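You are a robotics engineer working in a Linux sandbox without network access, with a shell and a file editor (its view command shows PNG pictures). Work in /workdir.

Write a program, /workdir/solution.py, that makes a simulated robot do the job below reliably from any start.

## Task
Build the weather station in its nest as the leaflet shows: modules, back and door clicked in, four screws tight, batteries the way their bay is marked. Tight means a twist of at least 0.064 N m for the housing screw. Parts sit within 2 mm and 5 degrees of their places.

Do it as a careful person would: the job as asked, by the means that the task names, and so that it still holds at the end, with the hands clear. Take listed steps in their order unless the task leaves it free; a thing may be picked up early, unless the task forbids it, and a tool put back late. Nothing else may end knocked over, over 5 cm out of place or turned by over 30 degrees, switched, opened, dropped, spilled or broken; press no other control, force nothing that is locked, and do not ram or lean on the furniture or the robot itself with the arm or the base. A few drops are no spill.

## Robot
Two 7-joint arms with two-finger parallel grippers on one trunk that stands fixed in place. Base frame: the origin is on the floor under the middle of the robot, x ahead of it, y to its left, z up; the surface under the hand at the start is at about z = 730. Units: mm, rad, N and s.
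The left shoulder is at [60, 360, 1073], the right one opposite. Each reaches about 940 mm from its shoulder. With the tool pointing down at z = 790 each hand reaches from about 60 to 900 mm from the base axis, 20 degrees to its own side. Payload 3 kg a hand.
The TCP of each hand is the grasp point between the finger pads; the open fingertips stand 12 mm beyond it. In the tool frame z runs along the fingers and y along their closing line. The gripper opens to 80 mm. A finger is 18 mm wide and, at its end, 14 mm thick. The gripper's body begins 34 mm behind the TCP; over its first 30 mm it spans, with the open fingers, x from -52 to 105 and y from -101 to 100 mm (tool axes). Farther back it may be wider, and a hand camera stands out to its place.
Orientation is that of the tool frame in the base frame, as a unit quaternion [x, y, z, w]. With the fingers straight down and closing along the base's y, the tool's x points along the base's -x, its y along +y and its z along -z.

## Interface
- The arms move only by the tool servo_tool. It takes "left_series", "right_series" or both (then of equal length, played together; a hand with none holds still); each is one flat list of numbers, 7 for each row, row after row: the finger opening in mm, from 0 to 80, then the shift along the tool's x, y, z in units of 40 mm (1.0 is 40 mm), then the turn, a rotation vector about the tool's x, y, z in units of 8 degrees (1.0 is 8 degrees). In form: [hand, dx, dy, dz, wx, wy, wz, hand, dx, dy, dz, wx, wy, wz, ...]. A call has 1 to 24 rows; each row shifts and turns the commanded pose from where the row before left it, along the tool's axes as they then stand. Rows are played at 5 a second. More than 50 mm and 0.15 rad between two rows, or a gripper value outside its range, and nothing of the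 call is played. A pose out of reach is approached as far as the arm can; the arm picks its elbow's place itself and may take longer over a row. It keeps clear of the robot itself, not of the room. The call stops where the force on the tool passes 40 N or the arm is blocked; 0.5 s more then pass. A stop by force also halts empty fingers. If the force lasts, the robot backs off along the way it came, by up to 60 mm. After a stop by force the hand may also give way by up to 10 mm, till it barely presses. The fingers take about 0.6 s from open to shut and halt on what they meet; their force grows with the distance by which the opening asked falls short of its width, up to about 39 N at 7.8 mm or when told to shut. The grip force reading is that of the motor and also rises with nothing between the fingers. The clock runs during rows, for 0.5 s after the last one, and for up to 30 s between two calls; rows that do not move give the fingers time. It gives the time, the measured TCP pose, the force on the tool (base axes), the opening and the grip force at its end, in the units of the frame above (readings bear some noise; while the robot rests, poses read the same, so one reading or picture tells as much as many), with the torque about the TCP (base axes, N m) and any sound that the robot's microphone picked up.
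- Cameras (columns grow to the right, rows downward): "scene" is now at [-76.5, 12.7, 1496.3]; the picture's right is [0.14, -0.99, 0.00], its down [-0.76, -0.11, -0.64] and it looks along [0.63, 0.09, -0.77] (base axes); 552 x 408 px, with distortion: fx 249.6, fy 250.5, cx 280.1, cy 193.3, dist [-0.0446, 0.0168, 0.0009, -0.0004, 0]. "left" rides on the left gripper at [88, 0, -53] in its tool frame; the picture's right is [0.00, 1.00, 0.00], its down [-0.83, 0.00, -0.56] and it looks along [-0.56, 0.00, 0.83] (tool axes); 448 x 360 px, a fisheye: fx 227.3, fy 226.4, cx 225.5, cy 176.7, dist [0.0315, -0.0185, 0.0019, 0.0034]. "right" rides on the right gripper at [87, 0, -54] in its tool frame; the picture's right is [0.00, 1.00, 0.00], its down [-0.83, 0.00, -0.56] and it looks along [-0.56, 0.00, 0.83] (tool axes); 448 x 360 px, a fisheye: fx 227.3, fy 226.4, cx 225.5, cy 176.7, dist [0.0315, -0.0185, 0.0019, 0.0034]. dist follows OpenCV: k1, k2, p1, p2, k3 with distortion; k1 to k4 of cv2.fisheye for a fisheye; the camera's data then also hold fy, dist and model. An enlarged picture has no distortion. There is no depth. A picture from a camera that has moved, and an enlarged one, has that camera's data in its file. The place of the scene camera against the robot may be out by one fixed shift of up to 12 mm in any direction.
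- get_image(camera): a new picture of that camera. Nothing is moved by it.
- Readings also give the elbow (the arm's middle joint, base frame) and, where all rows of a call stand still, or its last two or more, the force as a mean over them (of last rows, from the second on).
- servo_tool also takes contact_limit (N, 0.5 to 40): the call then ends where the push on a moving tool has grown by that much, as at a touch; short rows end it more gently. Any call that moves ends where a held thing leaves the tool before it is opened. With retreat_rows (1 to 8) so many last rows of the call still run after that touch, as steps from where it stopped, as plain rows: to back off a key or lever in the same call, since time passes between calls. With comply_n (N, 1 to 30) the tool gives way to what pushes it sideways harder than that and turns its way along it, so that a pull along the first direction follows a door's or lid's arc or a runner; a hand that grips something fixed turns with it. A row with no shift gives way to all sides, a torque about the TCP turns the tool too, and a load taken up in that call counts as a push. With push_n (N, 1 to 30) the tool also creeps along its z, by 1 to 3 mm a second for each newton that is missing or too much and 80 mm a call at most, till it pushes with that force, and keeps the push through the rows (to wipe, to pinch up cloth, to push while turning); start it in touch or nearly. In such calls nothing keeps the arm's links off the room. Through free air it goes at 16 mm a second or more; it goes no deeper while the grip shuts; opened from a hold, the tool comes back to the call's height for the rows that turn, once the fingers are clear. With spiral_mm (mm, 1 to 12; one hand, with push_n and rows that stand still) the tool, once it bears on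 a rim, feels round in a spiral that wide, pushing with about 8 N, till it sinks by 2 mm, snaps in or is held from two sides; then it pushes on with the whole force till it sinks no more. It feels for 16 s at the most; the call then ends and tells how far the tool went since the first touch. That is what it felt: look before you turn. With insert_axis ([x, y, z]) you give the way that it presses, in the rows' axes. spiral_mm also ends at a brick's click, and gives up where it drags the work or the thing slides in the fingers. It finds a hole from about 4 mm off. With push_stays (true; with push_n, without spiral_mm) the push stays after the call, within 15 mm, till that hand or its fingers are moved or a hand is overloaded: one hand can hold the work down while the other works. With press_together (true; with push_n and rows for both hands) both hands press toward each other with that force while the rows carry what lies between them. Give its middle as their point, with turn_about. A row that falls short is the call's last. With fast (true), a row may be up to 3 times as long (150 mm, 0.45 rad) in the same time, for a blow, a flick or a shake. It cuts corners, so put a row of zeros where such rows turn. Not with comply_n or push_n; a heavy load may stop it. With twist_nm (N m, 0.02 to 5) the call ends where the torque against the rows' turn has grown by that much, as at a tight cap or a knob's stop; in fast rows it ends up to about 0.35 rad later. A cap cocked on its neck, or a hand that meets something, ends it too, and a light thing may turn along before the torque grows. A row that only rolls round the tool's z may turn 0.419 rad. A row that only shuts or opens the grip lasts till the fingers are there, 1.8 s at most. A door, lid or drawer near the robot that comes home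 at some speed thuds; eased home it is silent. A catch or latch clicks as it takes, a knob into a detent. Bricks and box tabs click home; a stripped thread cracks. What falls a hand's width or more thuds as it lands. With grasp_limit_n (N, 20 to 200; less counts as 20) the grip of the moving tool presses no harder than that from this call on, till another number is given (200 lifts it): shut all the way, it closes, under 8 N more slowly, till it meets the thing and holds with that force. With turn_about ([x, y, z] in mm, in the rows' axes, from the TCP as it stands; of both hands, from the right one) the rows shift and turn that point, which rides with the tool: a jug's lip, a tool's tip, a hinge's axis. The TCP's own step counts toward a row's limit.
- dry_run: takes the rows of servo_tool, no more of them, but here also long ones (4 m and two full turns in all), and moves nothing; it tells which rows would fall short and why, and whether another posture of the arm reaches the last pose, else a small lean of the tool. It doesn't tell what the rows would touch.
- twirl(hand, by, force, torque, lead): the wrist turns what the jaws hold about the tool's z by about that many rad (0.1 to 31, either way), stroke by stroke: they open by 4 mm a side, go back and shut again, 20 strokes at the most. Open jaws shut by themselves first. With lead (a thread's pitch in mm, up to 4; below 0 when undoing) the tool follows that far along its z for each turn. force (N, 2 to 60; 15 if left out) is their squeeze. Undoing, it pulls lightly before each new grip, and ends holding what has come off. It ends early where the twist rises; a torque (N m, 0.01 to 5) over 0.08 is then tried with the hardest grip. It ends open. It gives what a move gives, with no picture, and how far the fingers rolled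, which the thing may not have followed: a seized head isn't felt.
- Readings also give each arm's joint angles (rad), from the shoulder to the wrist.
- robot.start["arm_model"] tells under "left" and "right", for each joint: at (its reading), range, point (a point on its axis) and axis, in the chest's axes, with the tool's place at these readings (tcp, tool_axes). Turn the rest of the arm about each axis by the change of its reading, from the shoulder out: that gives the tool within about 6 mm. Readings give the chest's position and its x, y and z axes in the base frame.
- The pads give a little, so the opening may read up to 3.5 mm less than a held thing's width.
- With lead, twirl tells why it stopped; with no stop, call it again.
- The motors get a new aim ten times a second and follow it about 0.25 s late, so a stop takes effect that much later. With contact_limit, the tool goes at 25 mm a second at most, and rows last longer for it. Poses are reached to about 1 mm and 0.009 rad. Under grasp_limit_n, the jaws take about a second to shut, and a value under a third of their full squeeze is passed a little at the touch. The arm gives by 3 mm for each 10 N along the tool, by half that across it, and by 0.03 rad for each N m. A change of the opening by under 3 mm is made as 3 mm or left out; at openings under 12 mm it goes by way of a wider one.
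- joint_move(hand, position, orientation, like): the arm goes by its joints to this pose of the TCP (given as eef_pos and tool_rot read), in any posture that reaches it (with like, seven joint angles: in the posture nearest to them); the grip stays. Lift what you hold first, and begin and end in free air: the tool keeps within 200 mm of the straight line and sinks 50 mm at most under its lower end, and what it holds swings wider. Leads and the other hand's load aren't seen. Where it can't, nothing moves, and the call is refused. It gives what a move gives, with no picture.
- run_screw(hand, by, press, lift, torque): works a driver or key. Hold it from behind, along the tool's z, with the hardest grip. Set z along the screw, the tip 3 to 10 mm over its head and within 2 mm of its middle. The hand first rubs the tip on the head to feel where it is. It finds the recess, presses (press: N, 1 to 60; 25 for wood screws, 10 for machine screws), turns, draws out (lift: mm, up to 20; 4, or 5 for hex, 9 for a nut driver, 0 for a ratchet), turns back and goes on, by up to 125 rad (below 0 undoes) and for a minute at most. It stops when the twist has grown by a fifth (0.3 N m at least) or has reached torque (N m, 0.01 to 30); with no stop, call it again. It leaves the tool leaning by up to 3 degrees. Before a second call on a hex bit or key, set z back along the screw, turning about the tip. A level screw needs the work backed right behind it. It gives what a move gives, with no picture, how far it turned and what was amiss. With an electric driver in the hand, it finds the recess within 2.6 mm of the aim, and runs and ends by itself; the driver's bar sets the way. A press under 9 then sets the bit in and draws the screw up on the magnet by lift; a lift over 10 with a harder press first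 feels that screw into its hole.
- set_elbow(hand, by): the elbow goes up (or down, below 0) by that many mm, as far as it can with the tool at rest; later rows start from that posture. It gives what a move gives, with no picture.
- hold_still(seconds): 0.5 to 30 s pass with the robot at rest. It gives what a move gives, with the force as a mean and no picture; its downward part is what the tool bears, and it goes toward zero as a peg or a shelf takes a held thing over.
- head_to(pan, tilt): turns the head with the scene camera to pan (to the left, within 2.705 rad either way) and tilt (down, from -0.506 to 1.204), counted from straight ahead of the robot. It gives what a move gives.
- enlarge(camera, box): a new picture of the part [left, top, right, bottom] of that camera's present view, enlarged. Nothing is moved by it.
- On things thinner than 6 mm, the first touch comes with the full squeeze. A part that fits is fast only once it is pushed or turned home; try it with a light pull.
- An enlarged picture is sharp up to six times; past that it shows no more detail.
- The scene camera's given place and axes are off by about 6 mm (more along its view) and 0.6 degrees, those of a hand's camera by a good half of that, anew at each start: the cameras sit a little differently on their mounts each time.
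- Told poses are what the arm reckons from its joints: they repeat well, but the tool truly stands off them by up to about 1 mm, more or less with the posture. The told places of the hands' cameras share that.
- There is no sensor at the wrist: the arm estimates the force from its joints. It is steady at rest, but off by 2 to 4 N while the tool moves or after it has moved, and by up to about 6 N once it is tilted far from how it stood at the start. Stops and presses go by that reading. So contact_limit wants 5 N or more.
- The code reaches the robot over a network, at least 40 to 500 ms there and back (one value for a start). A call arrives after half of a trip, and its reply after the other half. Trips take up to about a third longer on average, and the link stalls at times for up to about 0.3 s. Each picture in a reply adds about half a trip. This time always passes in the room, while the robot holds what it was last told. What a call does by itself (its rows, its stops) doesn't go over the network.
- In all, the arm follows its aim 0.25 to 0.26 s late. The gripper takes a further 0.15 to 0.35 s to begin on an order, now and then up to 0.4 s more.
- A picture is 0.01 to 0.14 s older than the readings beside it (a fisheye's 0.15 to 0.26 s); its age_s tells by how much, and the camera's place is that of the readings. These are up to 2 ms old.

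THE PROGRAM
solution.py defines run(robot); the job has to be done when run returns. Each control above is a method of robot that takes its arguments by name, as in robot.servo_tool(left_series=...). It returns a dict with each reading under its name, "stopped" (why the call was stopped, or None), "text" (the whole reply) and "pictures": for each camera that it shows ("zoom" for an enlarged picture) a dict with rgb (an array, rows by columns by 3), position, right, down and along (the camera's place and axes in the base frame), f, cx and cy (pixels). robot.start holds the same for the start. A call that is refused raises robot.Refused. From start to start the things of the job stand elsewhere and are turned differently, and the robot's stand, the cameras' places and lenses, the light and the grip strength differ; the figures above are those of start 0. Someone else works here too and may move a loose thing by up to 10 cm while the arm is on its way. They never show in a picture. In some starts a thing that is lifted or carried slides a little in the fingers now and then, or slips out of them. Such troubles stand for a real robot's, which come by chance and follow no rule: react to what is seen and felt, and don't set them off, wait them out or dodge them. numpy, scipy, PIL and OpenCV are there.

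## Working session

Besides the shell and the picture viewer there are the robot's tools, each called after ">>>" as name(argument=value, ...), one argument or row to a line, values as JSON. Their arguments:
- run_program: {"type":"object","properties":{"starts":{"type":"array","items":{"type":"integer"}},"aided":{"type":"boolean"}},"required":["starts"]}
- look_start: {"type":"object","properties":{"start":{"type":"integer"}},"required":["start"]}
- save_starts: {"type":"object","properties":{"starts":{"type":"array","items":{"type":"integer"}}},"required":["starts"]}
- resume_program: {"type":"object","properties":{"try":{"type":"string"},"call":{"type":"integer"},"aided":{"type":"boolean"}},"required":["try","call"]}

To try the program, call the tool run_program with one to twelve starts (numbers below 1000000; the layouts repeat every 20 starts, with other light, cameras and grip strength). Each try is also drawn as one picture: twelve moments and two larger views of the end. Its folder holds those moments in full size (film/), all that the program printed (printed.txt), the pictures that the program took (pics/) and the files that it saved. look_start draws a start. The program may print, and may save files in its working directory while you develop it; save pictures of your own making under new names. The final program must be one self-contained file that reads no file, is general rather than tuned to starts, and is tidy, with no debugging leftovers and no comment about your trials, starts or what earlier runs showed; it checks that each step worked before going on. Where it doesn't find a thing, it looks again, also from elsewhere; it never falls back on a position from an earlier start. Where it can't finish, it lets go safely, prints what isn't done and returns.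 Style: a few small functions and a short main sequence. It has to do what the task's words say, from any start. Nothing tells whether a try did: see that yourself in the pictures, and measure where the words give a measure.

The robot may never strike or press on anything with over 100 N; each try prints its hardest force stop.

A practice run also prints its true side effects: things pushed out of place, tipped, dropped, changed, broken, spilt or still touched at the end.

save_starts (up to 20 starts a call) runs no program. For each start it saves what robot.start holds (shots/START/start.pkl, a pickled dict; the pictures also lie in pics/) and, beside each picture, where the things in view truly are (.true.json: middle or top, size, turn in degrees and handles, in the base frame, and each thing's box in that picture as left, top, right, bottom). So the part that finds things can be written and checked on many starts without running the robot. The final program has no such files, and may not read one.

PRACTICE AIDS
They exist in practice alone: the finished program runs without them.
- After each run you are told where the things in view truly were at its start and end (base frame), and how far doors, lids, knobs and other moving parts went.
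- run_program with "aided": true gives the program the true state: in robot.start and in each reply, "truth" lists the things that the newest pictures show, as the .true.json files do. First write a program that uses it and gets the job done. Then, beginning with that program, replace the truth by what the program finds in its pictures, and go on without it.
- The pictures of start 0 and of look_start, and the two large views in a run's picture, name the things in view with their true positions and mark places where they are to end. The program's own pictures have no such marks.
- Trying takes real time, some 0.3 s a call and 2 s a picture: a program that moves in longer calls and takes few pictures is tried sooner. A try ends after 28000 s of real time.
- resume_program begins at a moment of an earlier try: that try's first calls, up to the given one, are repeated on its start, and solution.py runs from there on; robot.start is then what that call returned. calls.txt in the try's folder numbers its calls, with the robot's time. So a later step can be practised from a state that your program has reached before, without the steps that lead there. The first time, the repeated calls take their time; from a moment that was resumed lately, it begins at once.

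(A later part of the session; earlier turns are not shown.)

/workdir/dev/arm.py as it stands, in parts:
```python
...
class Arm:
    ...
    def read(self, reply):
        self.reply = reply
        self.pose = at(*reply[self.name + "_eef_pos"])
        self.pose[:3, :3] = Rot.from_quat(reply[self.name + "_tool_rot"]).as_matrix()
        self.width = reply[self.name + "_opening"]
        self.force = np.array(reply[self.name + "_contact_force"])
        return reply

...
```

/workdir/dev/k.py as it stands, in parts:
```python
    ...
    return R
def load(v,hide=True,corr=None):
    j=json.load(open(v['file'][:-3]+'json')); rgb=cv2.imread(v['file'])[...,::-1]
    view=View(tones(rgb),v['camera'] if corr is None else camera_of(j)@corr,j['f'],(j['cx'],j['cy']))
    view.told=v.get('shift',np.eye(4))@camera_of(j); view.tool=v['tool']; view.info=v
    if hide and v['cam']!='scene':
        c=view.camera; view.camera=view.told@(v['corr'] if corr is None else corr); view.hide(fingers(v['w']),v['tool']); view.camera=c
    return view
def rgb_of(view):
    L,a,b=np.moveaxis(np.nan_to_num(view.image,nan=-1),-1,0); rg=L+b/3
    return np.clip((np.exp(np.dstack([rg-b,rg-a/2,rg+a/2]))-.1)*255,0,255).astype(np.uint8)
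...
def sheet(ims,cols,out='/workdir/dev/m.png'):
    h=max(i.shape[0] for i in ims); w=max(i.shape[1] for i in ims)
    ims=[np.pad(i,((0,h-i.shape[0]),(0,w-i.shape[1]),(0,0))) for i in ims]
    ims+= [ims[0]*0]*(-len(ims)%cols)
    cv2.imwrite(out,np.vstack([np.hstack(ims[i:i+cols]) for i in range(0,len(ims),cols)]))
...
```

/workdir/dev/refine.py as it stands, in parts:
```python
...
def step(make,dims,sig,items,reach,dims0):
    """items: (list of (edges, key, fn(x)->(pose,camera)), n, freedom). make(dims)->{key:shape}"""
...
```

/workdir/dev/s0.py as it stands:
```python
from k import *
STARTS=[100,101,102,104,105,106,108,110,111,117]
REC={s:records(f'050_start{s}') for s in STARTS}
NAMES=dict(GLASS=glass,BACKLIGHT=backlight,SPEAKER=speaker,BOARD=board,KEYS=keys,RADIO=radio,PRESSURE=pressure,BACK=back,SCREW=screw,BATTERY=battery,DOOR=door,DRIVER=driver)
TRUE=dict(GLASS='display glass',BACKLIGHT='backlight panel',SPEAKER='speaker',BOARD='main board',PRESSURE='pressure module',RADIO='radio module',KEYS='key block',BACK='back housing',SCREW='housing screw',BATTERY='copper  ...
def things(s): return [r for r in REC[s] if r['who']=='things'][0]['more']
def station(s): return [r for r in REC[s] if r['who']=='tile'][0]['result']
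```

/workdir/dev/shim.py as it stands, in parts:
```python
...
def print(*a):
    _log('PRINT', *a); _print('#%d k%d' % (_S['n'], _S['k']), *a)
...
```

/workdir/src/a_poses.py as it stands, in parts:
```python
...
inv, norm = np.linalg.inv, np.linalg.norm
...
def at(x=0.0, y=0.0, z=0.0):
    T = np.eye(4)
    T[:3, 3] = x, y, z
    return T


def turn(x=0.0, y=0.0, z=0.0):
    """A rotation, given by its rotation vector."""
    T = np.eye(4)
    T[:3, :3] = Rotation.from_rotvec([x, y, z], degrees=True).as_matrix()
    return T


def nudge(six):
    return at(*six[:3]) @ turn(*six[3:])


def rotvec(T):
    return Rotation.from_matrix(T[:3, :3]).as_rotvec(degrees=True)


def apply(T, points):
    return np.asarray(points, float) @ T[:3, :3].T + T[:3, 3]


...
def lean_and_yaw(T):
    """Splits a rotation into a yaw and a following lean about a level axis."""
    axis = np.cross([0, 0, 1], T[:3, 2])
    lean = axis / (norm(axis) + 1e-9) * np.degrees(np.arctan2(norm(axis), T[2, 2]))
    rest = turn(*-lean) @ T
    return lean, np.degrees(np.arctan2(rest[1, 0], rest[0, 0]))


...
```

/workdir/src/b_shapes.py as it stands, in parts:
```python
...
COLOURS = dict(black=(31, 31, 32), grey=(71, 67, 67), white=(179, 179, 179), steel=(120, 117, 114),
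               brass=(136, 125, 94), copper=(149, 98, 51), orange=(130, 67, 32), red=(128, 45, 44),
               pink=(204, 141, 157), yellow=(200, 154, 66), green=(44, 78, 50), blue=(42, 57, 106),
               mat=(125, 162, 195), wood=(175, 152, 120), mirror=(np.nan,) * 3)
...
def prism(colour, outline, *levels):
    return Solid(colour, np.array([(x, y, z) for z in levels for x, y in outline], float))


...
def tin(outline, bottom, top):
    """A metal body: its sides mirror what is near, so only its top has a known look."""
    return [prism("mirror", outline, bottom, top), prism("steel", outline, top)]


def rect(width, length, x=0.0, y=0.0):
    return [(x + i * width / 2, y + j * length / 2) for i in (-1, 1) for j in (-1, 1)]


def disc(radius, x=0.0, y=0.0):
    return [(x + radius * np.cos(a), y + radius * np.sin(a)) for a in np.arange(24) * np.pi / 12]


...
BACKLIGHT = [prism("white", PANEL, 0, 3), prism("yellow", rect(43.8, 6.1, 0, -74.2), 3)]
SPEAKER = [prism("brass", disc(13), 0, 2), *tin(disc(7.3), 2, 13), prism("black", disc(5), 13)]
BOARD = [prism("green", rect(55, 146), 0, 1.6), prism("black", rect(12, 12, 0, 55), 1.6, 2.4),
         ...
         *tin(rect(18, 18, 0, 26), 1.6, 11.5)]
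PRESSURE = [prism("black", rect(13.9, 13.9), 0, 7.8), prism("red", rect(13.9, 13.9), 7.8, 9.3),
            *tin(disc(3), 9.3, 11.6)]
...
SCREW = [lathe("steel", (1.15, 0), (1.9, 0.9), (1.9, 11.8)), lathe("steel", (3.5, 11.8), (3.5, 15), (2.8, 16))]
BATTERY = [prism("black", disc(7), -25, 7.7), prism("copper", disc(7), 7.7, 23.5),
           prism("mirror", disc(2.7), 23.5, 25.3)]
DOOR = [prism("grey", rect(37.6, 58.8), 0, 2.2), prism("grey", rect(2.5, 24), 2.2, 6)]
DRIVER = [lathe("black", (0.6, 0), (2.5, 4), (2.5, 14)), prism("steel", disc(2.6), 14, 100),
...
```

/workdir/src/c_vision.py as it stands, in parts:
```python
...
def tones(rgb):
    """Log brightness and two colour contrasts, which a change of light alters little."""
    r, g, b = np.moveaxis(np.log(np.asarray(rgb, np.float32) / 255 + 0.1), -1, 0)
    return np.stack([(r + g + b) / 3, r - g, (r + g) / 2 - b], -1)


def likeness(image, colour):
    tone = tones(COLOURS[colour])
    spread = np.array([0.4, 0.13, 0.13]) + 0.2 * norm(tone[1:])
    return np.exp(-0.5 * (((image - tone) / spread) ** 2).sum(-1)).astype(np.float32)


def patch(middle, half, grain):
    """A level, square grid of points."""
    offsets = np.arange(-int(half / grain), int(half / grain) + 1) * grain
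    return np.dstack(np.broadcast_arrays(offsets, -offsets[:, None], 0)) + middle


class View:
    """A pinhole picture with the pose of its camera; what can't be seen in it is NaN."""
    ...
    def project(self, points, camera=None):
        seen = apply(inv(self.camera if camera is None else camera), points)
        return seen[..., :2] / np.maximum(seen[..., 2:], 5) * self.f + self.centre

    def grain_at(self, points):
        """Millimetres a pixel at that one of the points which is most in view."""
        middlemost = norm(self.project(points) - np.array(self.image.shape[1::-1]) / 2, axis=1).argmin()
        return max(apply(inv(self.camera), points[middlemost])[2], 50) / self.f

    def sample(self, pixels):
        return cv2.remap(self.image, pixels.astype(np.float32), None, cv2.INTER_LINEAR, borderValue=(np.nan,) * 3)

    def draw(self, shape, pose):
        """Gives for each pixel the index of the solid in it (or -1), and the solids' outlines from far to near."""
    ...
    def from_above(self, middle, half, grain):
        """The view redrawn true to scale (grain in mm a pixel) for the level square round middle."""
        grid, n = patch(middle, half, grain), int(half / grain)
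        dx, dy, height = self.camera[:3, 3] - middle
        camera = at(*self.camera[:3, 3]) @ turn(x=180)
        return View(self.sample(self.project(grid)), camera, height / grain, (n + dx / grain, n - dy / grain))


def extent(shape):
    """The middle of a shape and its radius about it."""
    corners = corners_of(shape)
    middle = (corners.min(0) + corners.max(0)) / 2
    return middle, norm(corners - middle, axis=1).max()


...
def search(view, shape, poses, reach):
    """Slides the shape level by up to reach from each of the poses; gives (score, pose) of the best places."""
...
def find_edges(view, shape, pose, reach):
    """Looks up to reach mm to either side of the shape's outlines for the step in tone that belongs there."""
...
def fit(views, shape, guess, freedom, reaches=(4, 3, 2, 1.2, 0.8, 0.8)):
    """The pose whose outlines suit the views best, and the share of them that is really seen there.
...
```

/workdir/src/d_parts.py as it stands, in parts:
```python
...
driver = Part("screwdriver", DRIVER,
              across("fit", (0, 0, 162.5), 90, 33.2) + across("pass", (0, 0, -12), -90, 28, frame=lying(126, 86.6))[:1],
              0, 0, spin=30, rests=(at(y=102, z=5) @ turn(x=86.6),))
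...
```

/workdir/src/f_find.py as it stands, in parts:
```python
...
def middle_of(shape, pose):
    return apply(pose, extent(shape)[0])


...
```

View /workdir/dev/m.png

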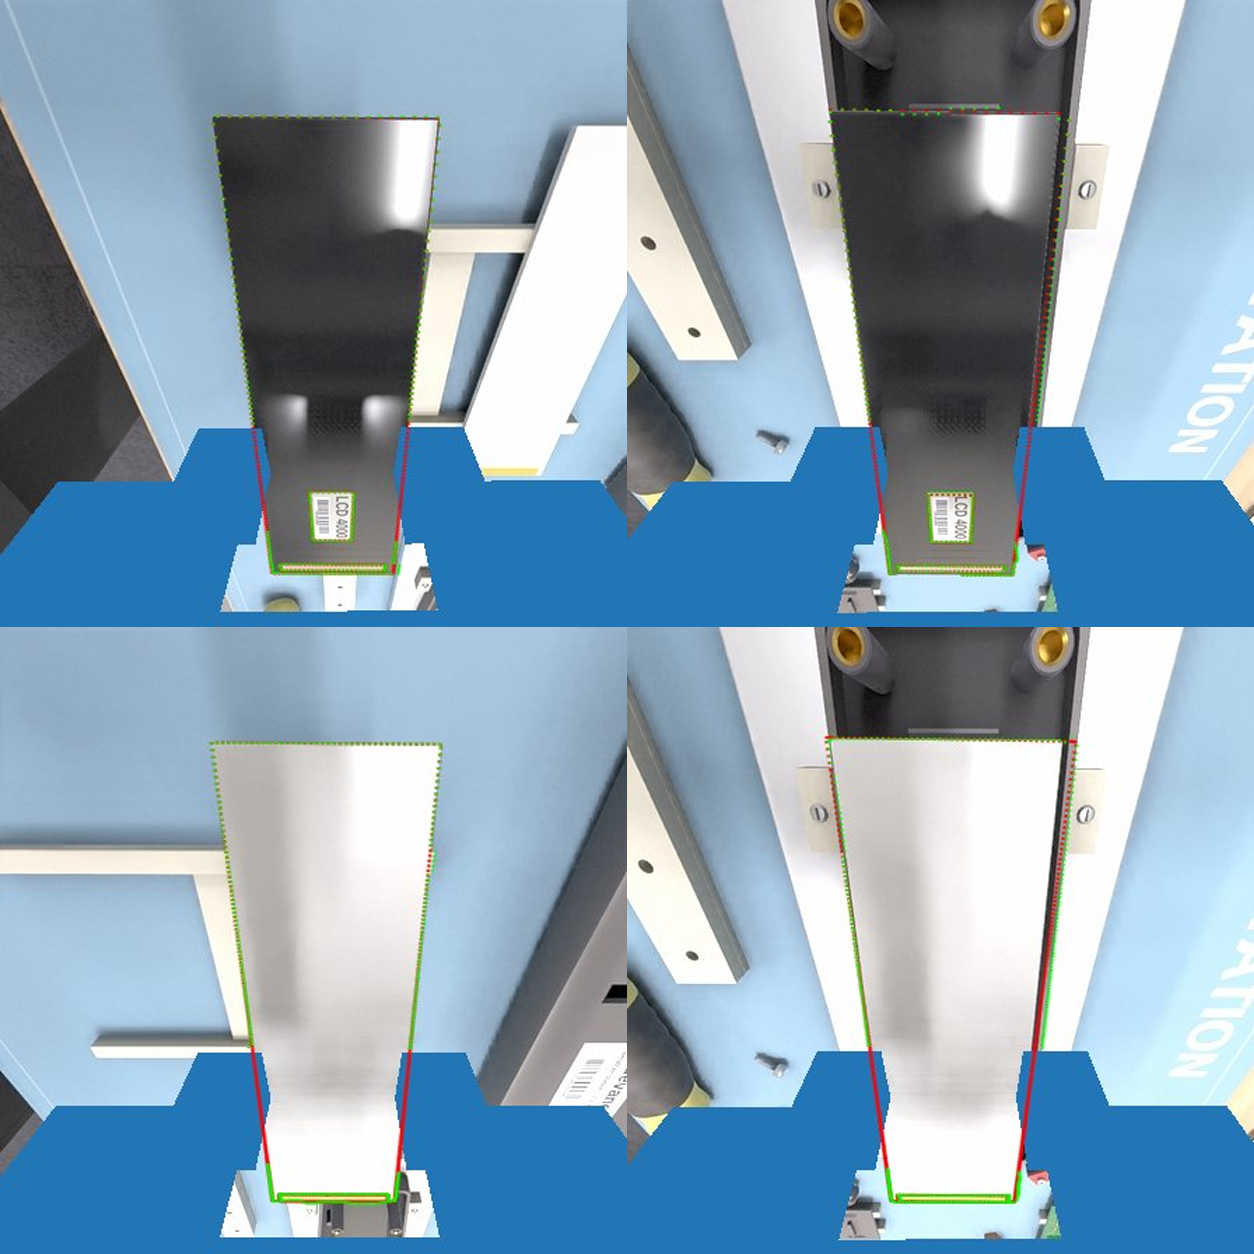

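```bash
cd /workdir/dev && sed -i "s/if r\['who'\]=='things'\]\[0\]\['more'\]/if r['who']=='things'][0]['result']/" s0.py && python3 - <<'E'
from s0 import *
ims=[]
for s in STARTS[::2]+[111]:
    tiles=[r for r in REC[s] if r['who']=='tile' and r['name']==26]
    for name in ('SPEAKER','KEYS','RADIO','PRESSURE','SCREW','SCREW','BATTERY','DOOR'):
        T=[t for t in things(s) if TRUE[name] in t['name']]
        t=T[-1] if ims and len(ims)%8==5 else T[0]
        c=np.array(t['centre']); r=min(tiles,key=lambda r:abs(r['guess']-c)[:2].max())
        v=load(r['views'][0]).from_above(c,36,.45); ims.append(rgb_of(v))
sheet(ims,8)
print(load(tiles[0]['views'][0]).image.shape,[ (round(float(load(r['views'][0]).grain_at(r['guess'][None])),2)) for r in tiles])
E
```

```text
(411, 552, 3) [0.57, 0.56, 0.57, 0.56, 0.65, 0.63, 0.66, 0.63, 0.75, 0.71]
```

View /workdir/dev/m.png

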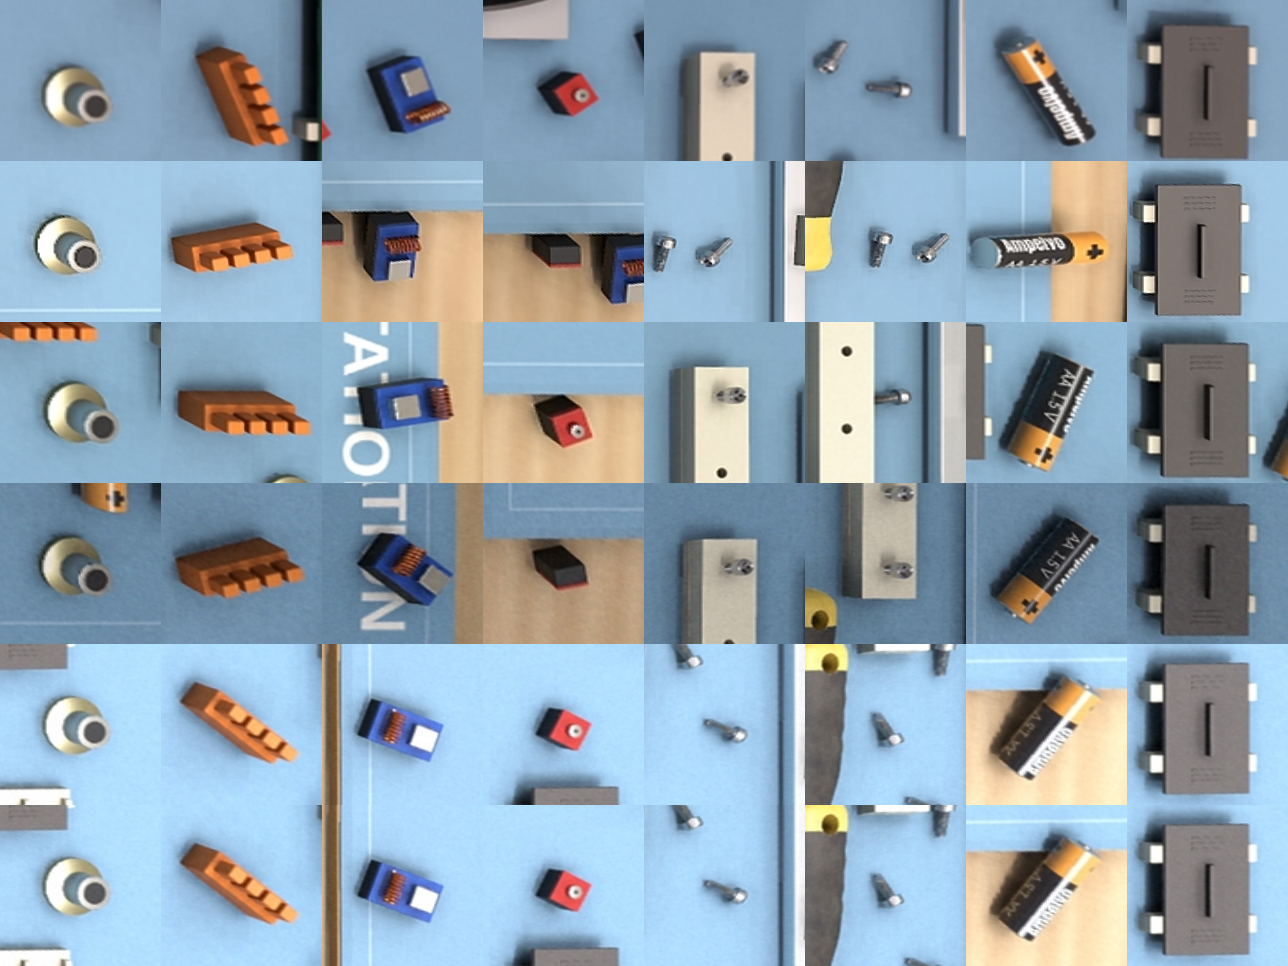

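```bash
cd /workdir/dev && python3 - <<'E'
s=open('k.py').read()
s=s.replace("""    view=View(tones(rgb),v['camera']""","""    rgb=rgb*gain_of(v['file'].split('/pics/')[0],v['cam'])
    view=View(tones(rgb),v['camera']""")
s=s.replace("def load(v,","""import functools
@functools.lru_cache(None)
def gain_of(run,cam):
    rgb=cv2.imread(sorted(glob.glob(f'{run}/pics/*_{cam}.png'),key=lambda p:int(os.path.basename(p).split('_')[0]))[-1])[...,::-1]
    return COLOURS['mat']/np.median(np.vstack([rgb[likeness(tones(rgb),'mat')>.5],COLOURS['mat']]),axis=0)
def load(v,""")
open('k.py','w').write(s)
E
ls ../runs/050_start100/pics | grep -v "zoom\|json"; python3 - <<'E'
from s0 import *
for s in STARTS:
    out={}
    for r in REC[s]:
        if r['who'] in('tile','over','close'):
            for v in r['views']:
                t=load(v,hide=False).image[::3,::3].reshape(-1,3)
                m=(t[:,2]<-.08)&(t[:,1]<-.03)&(t[:,0]>-.9)
                if m.mean()>.3: out.setdefault((v['cam'],r['who']),[]).append(np.median(t[m],0))
    print(s,' | '.join('%s %s'%(k[0][0]+k[1][0],np.median(v,0)) for k,v in sorted(out.items())))
E
```

```text
000_left.png
000_right.png
000_scene.png
002_scene.png
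003_left.png
004_right.png
100 lc [-0.37 -0.2  -0.26] | lo [-0.28 -0.21 -0.27] | rc [-0.29 -0.21 -0.26] | ro [-0.22 -0.21 -0.26] | st [-0.22 -0.22 -0.27]
101 lc [-0.36 -0.21 -0.27] | lo [-0.29 -0.22 -0.27] | rc [-0.46 -0.22 -0.27] | ro [-0.38 -0.22 -0.27] | st [-0.19 -0.22 -0.27]
102 lc [-0.53 -0.2  -0.26] | lo [-0.33 -0.21 -0.27] | rc [-0.34 -0.21 -0.27] | ro [-0.27 -0.21 -0.27] | st [-0.2  -0.22 -0.27]
104 lo [-0.22 -0.22 -0.28] | rc [-0.46 -0.23 -0.28] | ro [-0.4  -0.22 -0.27] | st [-0.23 -0.24 -0.29]
105 lc [-0.53 -0.22 -0.28] | lo [-0.43 -0.22 -0.28] | rc [-0.51 -0.23 -0.28] | ro [-0.4  -0.22 -0.27] | st [-0.26 -0.22 -0.28]
106 lc [-0.42 -0.24 -0.29] | lo [-0.32 -0.24 -0.29] | rc [-0.53 -0.22 -0.28] | ro [-0.43 -0.22 -0.28] | st [-0.26 -0.24 -0.28]
108 lc [-0.37 -0.22 -0.27] | lo [-0.29 -0.22 -0.27] | rc [-0.29 -0.21 -0.27] | ro [-0.24 -0.21 -0.27] | st [-0.18 -0.23 -0.28]
110 lc [-0.43 -0.21 -0.27] | lo [-0.34 -0.22 -0.27] | rc [-0.45 -0.21 -0.28] | ro [-0.38 -0.21 -0.28] | st [-0.19 -0.22 -0.27]
111 lc [-0.49 -0.22 -0.28] | lo [-0.33 -0.23 -0.28] | rc [-0.52 -0.23 -0.28] | ro [-0.4  -0.23 -0.27] | st [-0.22 -0.24 -0.27]
117 lc [-0.38 -0.22 -0.27] | lo [-0.33 -0.22 -0.28] | rc [-0.39 -0.23 -0.28] | ro [-0.36 -0.23 -0.28] | st [-0.28 -0.24 -0.29]
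```

```bash
cd /workdir/dev && cat > s1.py <<'E'
from s0 import *
from multiprocessing import Pool
def ident(views,part,guess,eye):
    middle=middle_of(part.shape,guess); sight=(middle-eye)/(middle-eye)[2]; best=guess,0.
    for tilt,dz in itertools.product(((0,0),(14,0),(-14,0),(0,14),(0,-14)),(0,)):
        f=fit(views,part.shape,at(*middle+dz*sight)@turn(*tilt)@at(*-middle)@guess,np.array([5,5,3,3,3,8]))
        if f[1]>best[1]+.08: best=f
        if best[1]>.65: break
    return best
def one(s):
    out=[]; R=REC[s]
    for i,r in enumerate(R):
        if r['who']!='over': continue
        part=NAMES[r['name']]; v=load(r['views'][0]); t=r['result']; c=np.array(t['centre'],float)
        now=[u for u in r['truth'] if u['name']==t['name'] and norm(u['centre']-c)<2]
        if not now: print('moved or unseen',s,r['name']); continue
        V=[load(x) for x in R[i+1]['views']] if i+1<len(R) and R[i+1]['who']=='close' else [v]
        best=None
        for rest in part.rests:
            poses=[turn(z=y)@rest for y in range(0,360,4)]; poses=[at(*c-middle_of(part.shape,p))@p for p in poses]
            m=search(v,part.shape,poses,3)
            if not m: continue
            g=max(m,key=lambda m:m[0])[1]; g=at(*c-middle_of(part.shape,g))@g
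            f=ident(V,part,g,v.camera[:3,3]); d=middle_of(part.shape,f[0])-c
            if best is None or f[1]-.05*norm(d)>best[1]-.05*norm(best[2]): best=(*f,d)
        if best: out.append(dict(s=s,i=i,name=r['name'],pose=best[0],q=best[1],d=best[2],t=now[0]))
        else: print('none',s,r['name'])
    return out
if __name__=='__main__':
    P=sum(Pool(2).map(one,STARTS),[]); pickle.dump(P,open('s1.pkl','wb'))
    for n in NAMES:
        Q=[p for p in P if p['name']==n]; d=np.array([p['d'] for p in Q])
        print(n,len(Q),'q',np.sort([p['q'] for p in Q]).round(2)[[0,1,2,len(Q)//2,-1]],'d',np.median(d,0),'sd',d.std(0),'worst',abs(d).max(0))
E
time OMP_NUM_THREADS=1 python3 s1.py
```

```text
moved or unseen 108 KEYS
GLASS 10 q [0.61 0.65 0.65 0.69 0.84] d [-1.02  0.21 -0.58] sd [0.27 0.44 0.43] worst [1.37 1.12 1.3 ]
BACKLIGHT 10 q [0.86 0.91 0.92 0.94 0.97] d [-0.45 -0.09  1.23] sd [0.35 0.36 0.7 ] worst [1.18 0.83 2.59]
SPEAKER 10 q [0.81 0.83 0.85 0.88 0.9 ] d [ 0.3   0.17 -0.03] sd [0.32 0.2  0.22] worst [0.93 0.58 0.49]
BOARD 10 q [0.57 0.61 0.66 0.69 0.76] d [ 0.43  0.09 -1.26] sd [0.44 0.44 0.28] worst [1.08 1.13 1.93]
KEYS 9 q [0.82 0.83 0.87 0.87 0.92] d [ 0.35  0.08 -0.92] sd [0.44 0.26 0.27] worst [1.24 0.83 1.46]
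RADIO 10 q [0.7  0.74 0.75 0.87 0.93] d [ 0.49  0.35 -1.18] sd [0.48 0.44 0.25] worst [1.18 1.18 1.71]
PRESSURE 10 q [0.85 0.89 0.92 0.94 1.  ] d [0.06 0.09 0.05] sd [0.29 0.38 0.36] worst [0.58 0.62 0.73]
BACK 10 q [0.75 0.75 0.77 0.85 0.96] d [ 0.08 -0.12 -0.62] sd [0.48 0.44 0.48] worst [1.07 1.   1.83]
SCREW 40 q [0.4  0.4  0.46 0.68 0.85] d [ 0.31  0.02 -0.18] sd [0.79 0.49 0.85] worst [2.08 1.66 2.86]
BATTERY 20 q [0.48 0.61 0.65 0.72 0.85] d [ 0.33  0.28 -0.43] sd [0.52 0.4  0.56] worst [1.3  1.18 1.7 ]
DOOR 10 q [0.87 0.88 0.89 0.92 0.97] d [ 0.13  0.08 -0.2 ] sd [0.36 0.32 0.19] worst [0.92 1.03 0.41]Traceback (most recent call last):
  File "/workdir/dev/s1.py", line 33, in <module>
    print(n,len(Q),'q',np.sort([p['q'] for p in Q]).round(2)[[0,1,2,len(Q)//2,-1]],'d',np.median(d,0),'sd',d.std(0),'worst',abs(d).max(0))
                       ~~~~~~~~~~~~~~~~~~~~~~~~~~~~~~~~~~~~~^^^^^^^^^^^^^^^^^^^^^^
IndexError: index 0 is out of bounds for axis 0 with size 0

real	0m19.582s
user	0m32.549s
sys	0m0.242s
```

```bash
cd /workdir/dev && cat > s2.py <<'E'
from refine import *
from s0 import *
P=pickle.load(open('s1.pkl','rb'))
print(sorted({t['name'] for t in things(100)}))
def make(d):
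    return dict(
     RADIO=[prism("black",rect(d['rw'],d['rl']),0,d['r1']),prism("blue",rect(d['rw'],d['rl']),d['r1'],d['r2']),*tin(rect(d['tw'],d['tl'],d['tx']),d['r2'],d['r3']),prism("mirror",rect(6,17,10.5),d['r2'],14)],
     KEYS=[prism("orange",rect(d['kw'],d['kl']),0,d['k1'])]+[prism("orange",rect(d['kb'],d['kb'],d['kp']*(k-1.5)),d['k1'],d['k2']) for k in range(4)],
     SPEAKER=[prism("brass",disc(d['sr']),0,d['s1']),*tin(disc(d['sm']),d['s1'],d['s2']),prism("black",disc(d['sb']),d['s2'])],
     PRESSURE=[prism("black",rect(d['pw'],d['pw']),0,d['p1']),prism("red",rect(d['pw'],d['pw']),d['p1'],d['p2']),*tin(disc(d['pr']),d['p2'],d['p3'])],
     BATTERY=[prism("black",disc(d['br']),d['b0'],d['b1']),prism("copper",disc(d['br']),d['b1'],d['b2']),prism("mirror",disc(2.7),d['b2'],25.3)],
     DOOR=[prism("grey",rect(d['dw'],d['dl']),0,d['d1']),prism("grey",rect(2.5,24),d['d1'],6)])
D0=dict(rw=30,rl=18,r1=7.2,r2=8.8,tw=11,tl=10,tx=-6.5,r3=11.7,kw=39.8,kl=12,k1=13,kb=6.7,kp=9.6,k2=21,sr=13,s1=2,sm=7.3,s2=13,sb=5,pw=13.9,p1=7.8,p2=9.3,pr=3,p3=11.6,br=7,b0=-25,b1=7.7,b2=23.5,dw=37.6,dl=58.8,d1=2.2)
Q=[]
for p in P:
    if p['name'] in make(D0) and (p['t']['tilt']==0 or p['name']=='BATTERY' and p['t']['centre'][2] in(745,737)):
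        z={'DOOR':746}.get(p['name'],738 if p['t']['centre'][2]>740 else 730)+7*(p['name']=='BATTERY')
        T=p['pose']
        if p['name']=='BATTERY': a=T[:3,2]; T=at(*T[:2,3],z)@turn(z=np.degrees(np.arctan2(a[1],a[0]))+90)@turn(x=90)
        else: T=at(*T[:2,3],z)@turn(z=lean_and_yaw(T)[1])
        Q.append([p['name'],T,[load(v) for v in REC[p['s']][p['i']+1]['views']],np.zeros(6),T])
D=dict(D0)
for reach in (2,1.5,1.2,1,.8,.8):
    sh=make(D); items=[]
    for q in Q:
        fr=np.array([3,3,.3,.2,.2,4]); q[1]=fit(q[2],sh[q[0]],at(*q[1][:2,3],q[4][2,3])@turn(z=rotvec(q[1]@inv(q[4]))[2])@at(*-q[4][:3,3])@q[4],fr*[1,1,.1,.1,.1,1],(reach,))[0]
        items.append(([(find_edges(v,sh[q[0]],q[1],reach),q[0],lambda x,T=q[1],v=v:(at(*T[:3,3])@nudge(x)@at(*-T[:3,3])@T,v.camera)) for v in q[2]],fr))
    D,sd,m=step(make,D,{},items,reach,D0)
print(round(m,3),' '.join('%s %.2f(%.1f)±%.2f'%(k,v,D0[k],sd[k]) for k,v in D.items()))
E
time OMP_NUM_THREADS=1 python3 s2.py
```

```text
['backlight panel', 'battery door', 'black and copper battery', 'display glass', 'glass rest', 'housing screw', 'key block', 'main board', 'pressure module', 'radio module', 'speaker', 'station back housing']
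0.097 rw 29.78(30.0)±0.08 rl 17.84(18.0)±0.06 r1 6.22(7.2)±0.09 r2 7.67(8.8)±0.14 tw 10.93(11.0)±0.09 tl 9.98(10.0)±0.07 tx -6.53(-6.5)±0.05 r3 10.77(11.7)±0.10 kw 39.31(39.8)±0.09 kl 11.81(12.0)±0.05 k1 12.56(13.0)±0.15 kb 5.97(6.7)±0.10 kp 9.75(9.6)±0.06 k2 20.50(21.0)±0.14 sr 12.97(13.0)±0.03 s1 2.77(2.0)±0.18 sm 7.41(7.3)±0.03 s2 12.98(13.0)±0.10 sb 4.91(5.0)±0.03 pw 13.76(13.9)±0.05 p1 7.79(7.8)±0.12 p2 9.23(9.3)±0.14 pr 2.96(3.0)±0.04 p3 11.51(11.6)±0.14 br 6.80(7.0)±0.02 b0 -24.78(-25.0)±0.44 b1 7.70(7.7)±0.44 b2 23.29(23.5)±0.44 dw 37.83(37.6)±0.06 dl 58.91(58.8)±0.05 d1 1.60(2.2)±0.11
real	0m19.142s
user	0m18.820s
sys	0m0.223s
```

```bash
cd /workdir && python3 - <<'E'
p='src/b_shapes.py'; s=open(p).read()
a=s.index('SPEAKER = '); b=s.index('BOARD = ')
s=s[:a]+'SPEAKER = [prism("brass", disc(13), 0, 2.8), *tin(disc(7.4), 2.8, 13), prism("black", disc(4.9), 13)]\n'+s[b:]
a=s.index('PRESSURE = '); b=s.index('BACK = ')
s=s[:a]+'''PRESSURE = [prism("black", rect(13.8, 13.8), 0, 7.8), prism("red", rect(13.8, 13.8), 7.8, 9.3),
            *tin(disc(3), 9.3, 11.5)]
RADIO = [prism("black", rect(29.8, 17.8), 0, 6.2), prism("blue", rect(29.8, 17.8), 6.2, 7.7),
         *tin(rect(11, 10, -6.5), 7.7, 10.8), prism("mirror", rect(6, 17, 9), 7.7, 14)]
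KEYS = [prism("orange", rect(39.4, 11.8), 0, 12.6)] + [prism("orange", rect(6, 6, 9.75 * k - 14.6), 12.6, 20.5)
                                                       for k in range(4)]
'''+s[b:]
s=s.replace('''BATTERY = [prism("black", disc(7), -25, 7.7), prism("copper", disc(7), 7.7, 23.5),
           prism("mirror", disc(2.7), 23.5, 25.3)]''','''BATTERY = [prism("black", disc(6.85), -24.8, 7.7), prism("copper", disc(6.85), 7.7, 23.3),
           prism("mirror", disc(2.7), 23.3, 25.3)]''')
s=s.replace('DOOR = [prism("grey", rect(37.6, 58.8), 0, 2.2), prism("grey", rect(2.5, 24), 2.2, 6)]','DOOR = [prism("grey", rect(37.8, 58.9), 0, 2), prism("grey", rect(2.5, 24), 2, 6)]')
open(p,'w').write(s)
E
cd dev && sed -i "s/    for n in NAMES:/    for n in list(NAMES)[:-1]:/" s1.py && OMP_NUM_THREADS=1 python3 s1.py | grep "RADIO\|KEYS\|BATT" && cat > s3.py <<'E'
from s0 import *
P=pickle.load(open('s1.pkl','rb'))
for s in STARTS: P.append(dict(s=s,name='DRIVER',pose=at(*station(s)[:2,3],0)@at(-150,-85,738)@driver.rests[0]@np.eye(4) if 0 else None))
C={}
for p in P:
    if p['pose'] is None: continue
    R=REC[p['s']]; sh=NAMES[p['name']].shape; c=middle_of(sh,p['pose'])
    tile=min([r for r in R if r['who']=='tile' and r['name']==(26 if extent(sh)[1]<45 else 125)],key=lambda r:abs(r['guess']-c)[:2].max())
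    V=[('head',load(tile['views'][0])),('hand',load(R[p['i']]['views'][0]))]
    for kind,v in V:
        pose=p['pose'] if kind=='hand' else fit([v],sh,p['pose'],np.array([4,4,.01,.01,.01,.01]))[0]
        idx=v.draw(sh,pose)[0]
        for col in {x.colour for x in sh}:
            m=np.isin(idx,[k for k,x in enumerate(sh) if x.colour==col]).astype(np.uint8); m=cv2.erode(m,np.ones((2,2)))>0
            t=v.image[m]; t=t[np.isfinite(t).all(1)]
            if len(t)>5: C.setdefault((col,p['name']),{}).setdefault(kind,[]).append(t[np.random.randint(len(t),size=200)])
for k,v in sorted(C.items()):
    o='%-7s %-9s'%k
    for kind in('head','hand'):
        t=np.vstack(v[kind]); m=np.median(t,0); o+=' | %s ±%s'%(m,np.percentile(abs(t-m),68,axis=0))
    print(o,'' if k[0]=='mirror' else tones(COLOURS[k[0]]))
E
python3 s3.py
```

```text
moved or unseen 108 KEYS
KEYS 9 q [0.68 0.78 0.87 0.94 0.99] d [ 0.24  0.12 -0.29] sd [0.33 0.24 0.3 ] worst [0.87 0.74 1.04]
RADIO 10 q [0.81 0.88 0.9  0.97 1.  ] d [0.33 0.18 0.19] sd [0.32 0.42 0.19] worst [0.65 1.09 0.42]
BATTERY 20 q [0.46 0.63 0.65 0.79 0.9 ] d [0.22 0.33 0.18] sd [0.5  0.39 0.33] worst [1.17 1.23 0.6 ]
black   BACK      | [-1.58  0.02 -0.02] ±[0.47 0.04 0.05] | [-1.43  0.03 -0.01] ±[0.33 0.04 0.05] [-1.5   0.   -0.02]
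black   BATTERY   | [-0.92 -0.02 -0.05] ±[0.55 0.08 0.11] | [-0.72 -0.01 -0.04] ±[0.51 0.04 0.05] [-1.5   0.   -0.02]
black   BOARD     | [-1.11 -0.44  0.06] ±[0.29 0.19 0.06] | [-1.29 -0.39  0.06] ±[0.15 0.16 0.05] [-1.5   0.   -0.02]
black   GLASS     | [-1.37 -0.02 -0.05] ±[0.06 0.02 0.02] | [-1.3  -0.01 -0.05] ±[0.14 0.03 0.02] [-1.5   0.   -0.02]
black   PRESSURE  | [-1.51 -0.1  -0.18] ±[0.29 0.16 0.2 ] | [-1.33  0.12 -0.01] ±[0.25 0.21 0.18] [-1.5   0.   -0.02]
black   RADIO     | [-1.49 -0.11 -0.18] ±[0.18 0.09 0.1 ] | [-1.28 -0.22 -0.46] ±[0.27 0.08 0.12] [-1.5   0.   -0.02]
black   SPEAKER   | [-0.94 -0.   -0.03] ±[0.22 0.03 0.04] | [-1.14  0.01 -0.01] ±[0.22 0.02 0.03] [-1.5   0.   -0.02]
blue    RADIO     | [-0.78 -0.28 -0.67] ±[0.18 0.09 0.14] | [-0.89 -0.23 -0.6 ] ±[0.17 0.06 0.11] [-1.04 -0.2  -0.57]
brass   SPEAKER   | [-0.24 -0.03  0.  ] ±[0.33 0.09 0.2 ] | [-0.37  0.02  0.15] ±[0.3  0.04 0.09] [-0.58  0.07  0.27]
copper  BATTERY   | [-0.45  0.21  0.43] ±[0.26 0.14 0.34] | [-0.55  0.28  0.52] ±[0.21 0.07 0.19] [-0.77  0.35  0.65]
green   BOARD     | [-0.93 -0.61  0.09] ±[0.11 0.11 0.05] | [-1.07 -0.47  0.08] ±[0.17 0.11 0.05] [-1.14 -0.4   0.12]
grey    BACK      | [-0.79  0.02 -0.01] ±[0.2  0.04 0.05] | [-0.81  0.02 -0.  ] ±[0.18 0.02 0.03] [-1.    0.04  0.02]
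grey    DOOR      | [-0.63  0.02 -0.  ] ±[0.07 0.02 0.02] | [-0.72  0.02 -0.  ] ±[0.08 0.02 0.02] [-1.    0.04  0.02]
mirror  BATTERY   | [-0.58 -0.2  -0.24] ±[0.22 0.07 0.08] | [-0.73 -0.03 -0.04] ±[0.23 0.11 0.14] 
mirror  BOARD     | [-1.31 -0.78  0.07] ±[0.19 0.18 0.05] | [-1.44 -0.48  0.1 ] ±[0.26 0.16 0.04] Traceback (most recent call last):
  File "/workdir/dev/s3.py", line 20, in <module>
    t=np.vstack(v[kind]); m=np.median(t,0); o+=' | %s ±%s'%(m,np.percentile(abs(t-m),68,axis=0))
                ~^^^^^^
KeyError: 'hand'
```

```bash
cd /workdir/dev && sed -i "s/^for k,v in sorted(C.items()):/for k,v in sorted(C.items()):\n    if k[0]<'n': continue/" s3.py && python3 s3.py
```

```text
orange  KEYS      | [-0.88  0.42  0.58] ±[0.29 0.1  0.18] | [-0.85  0.45  0.61] ±[0.27 0.09 0.2 ] [-1.    0.52  0.74]
pink    GLASS     | [-0.13  0.27  0.05] ±[0.1  0.08 0.04] | [-0.15  0.23  0.04] ±[0.14 0.06 0.03] [-0.29  0.32  0.07]
red     PRESSURE  | [-0.69  0.68  0.34] ±[0.17 0.24 0.12] | [-0.69  0.47  0.27] ±[0.17 0.18 0.1 ] [-1.03  0.78  0.4 ]
steel   BOARD     | [-0.29 -0.02  0.03] ±[0.19 0.06 0.03] | [-0.44 -0.01  0.03] ±[0.14 0.03 0.02] [-0.58  0.02  0.03]
steel   PRESSURE  | [-0.24  0.07  0.05] ±[0.2  0.09 0.06] | [-0.38  0.1   0.05] ±[0.25 0.14 0.09] [-0.58  0.02  0.03]
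steel   RADIO     | [-0.27  0.01  0.02] ±[0.15 0.04 0.08] | [-0.3   0.   -0.02] ±[0.2  0.03 0.06] [-0.58  0.02  0.03]
steel   SCREW     | [-0.57 -0.04 -0.08] ±[0.34 0.08 0.13] | [-0.55 -0.05 -0.09] ±[0.3  0.07 0.11] [-0.58  0.02  0.03]
steel   SPEAKER   | [-0.22 -0.02 -0.01] ±[0.17 0.04 0.05] | [-0.35  0.    0.02] ±[0.22 0.03 0.04] [-0.58  0.02  0.03]
white   BACK      | [-0.01 -0.01 -0.02] ±[0.16 0.02 0.02] | [-0.14 -0.   -0.02] ±[0.19 0.02 0.02] [-0.22  0.    0.  ]
white   BACKLIGHT | [ 0.1  -0.02 -0.03] ±[0.1  0.02 0.03] | [ 0.02 -0.01 -0.02] ±[0.09 0.02 0.03] [-0.22  0.    0.  ]
white   BOARD     | [-0.82 -0.19  0.07] ±[0.42 0.19 0.06] | [-0.56 -0.12  0.05] ±[0.23 0.05 0.03] [-0.22  0.    0.  ]
white   GLASS     | [-0.09 -0.01 -0.02] ±[0.24 0.02 0.03] | [-0.07 -0.01 -0.02] ±[0.19 0.02 0.03] [-0.22  0.    0.  ]
yellow  BACKLIGHT | [-0.34  0.19  0.75] ±[0.07 0.08 0.27] | [-0.23  0.13  0.4 ] ±[0.09 0.07 0.16] [-0.5   0.23  0.79]
```

```bash
cd /workdir && python3 - <<'E'
import numpy as np
T=dict(black=(-1.3,-.02,-.06),grey=(-.8,.02,0),white=(-.06,-.01,-.01),steel=(-.4,-.01,-.01),brass=(-.3,.01,.12),copper=(-.5,.27,.5),orange=(-.87,.44,.6),red=(-.69,.6,.31),pink=(-.14,.25,.05),yellow=(-.32,.19,.68),green=(-1,-.53,.08),blue=(-.83,-.26,-.63))
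print(', '.join('%s=%s'%(k,tuple(int(round((np.exp(x)-.1)*255)) for x in (L+b/3+a/2,L+b/3-a/2,L-2*b/3))) for k,(L,a,b) in T.items()))
E
cd dev; python3 - <<'E'
from s0 import *
for nm,pt in dict(wood=(-60,-470,-15),wood2=(205,-250,-15),wood3=(-230,100,-15),rack=(-108,75,4),plate=(-50,40,0)).items():
    o=[]
    for s in STARTS:
        c=apply(station(s),pt); r=min([r for r in REC[s] if r['who']=='tile' and r['name']==26],key=lambda r:abs(r['guess']-c)[:2].max()); v=load(r['views'][0])
        o.append(np.nanmedian(v.sample(v.project(patch(c,2,.5))).reshape(-1,3),0))
    print(nm,np.nanmedian(o,0),np.nanstd(o,0))
print(tones(COLOURS['wood']))
E
```

```text
black=(42, 43, 47), grey=(90, 88, 89), white=(213, 215, 216), steel=(144, 146, 147), brass=(172, 170, 149), copper=(184, 134, 85), orange=(137, 79, 46), red=(166, 80, 79), pink=(230, 173, 189), yellow=(230, 186, 92), green=(48, 100, 63), blue=(54, 77, 144)
wood [-0.1   0.13  0.24] [0.05 0.04 0.03]
wood2 [-0.12  0.12  0.24] [0.07 0.06 0.12]
wood3 [-1.3  -0.24 -0.05] [0.21 0.15 0.12]
rack [0.05 0.   0.04] [0.05 0.03 0.04]
plate [-0.1  -0.01 -0.04] [0.05 0.01 0.01]
[-0.39  0.12  0.26]
```

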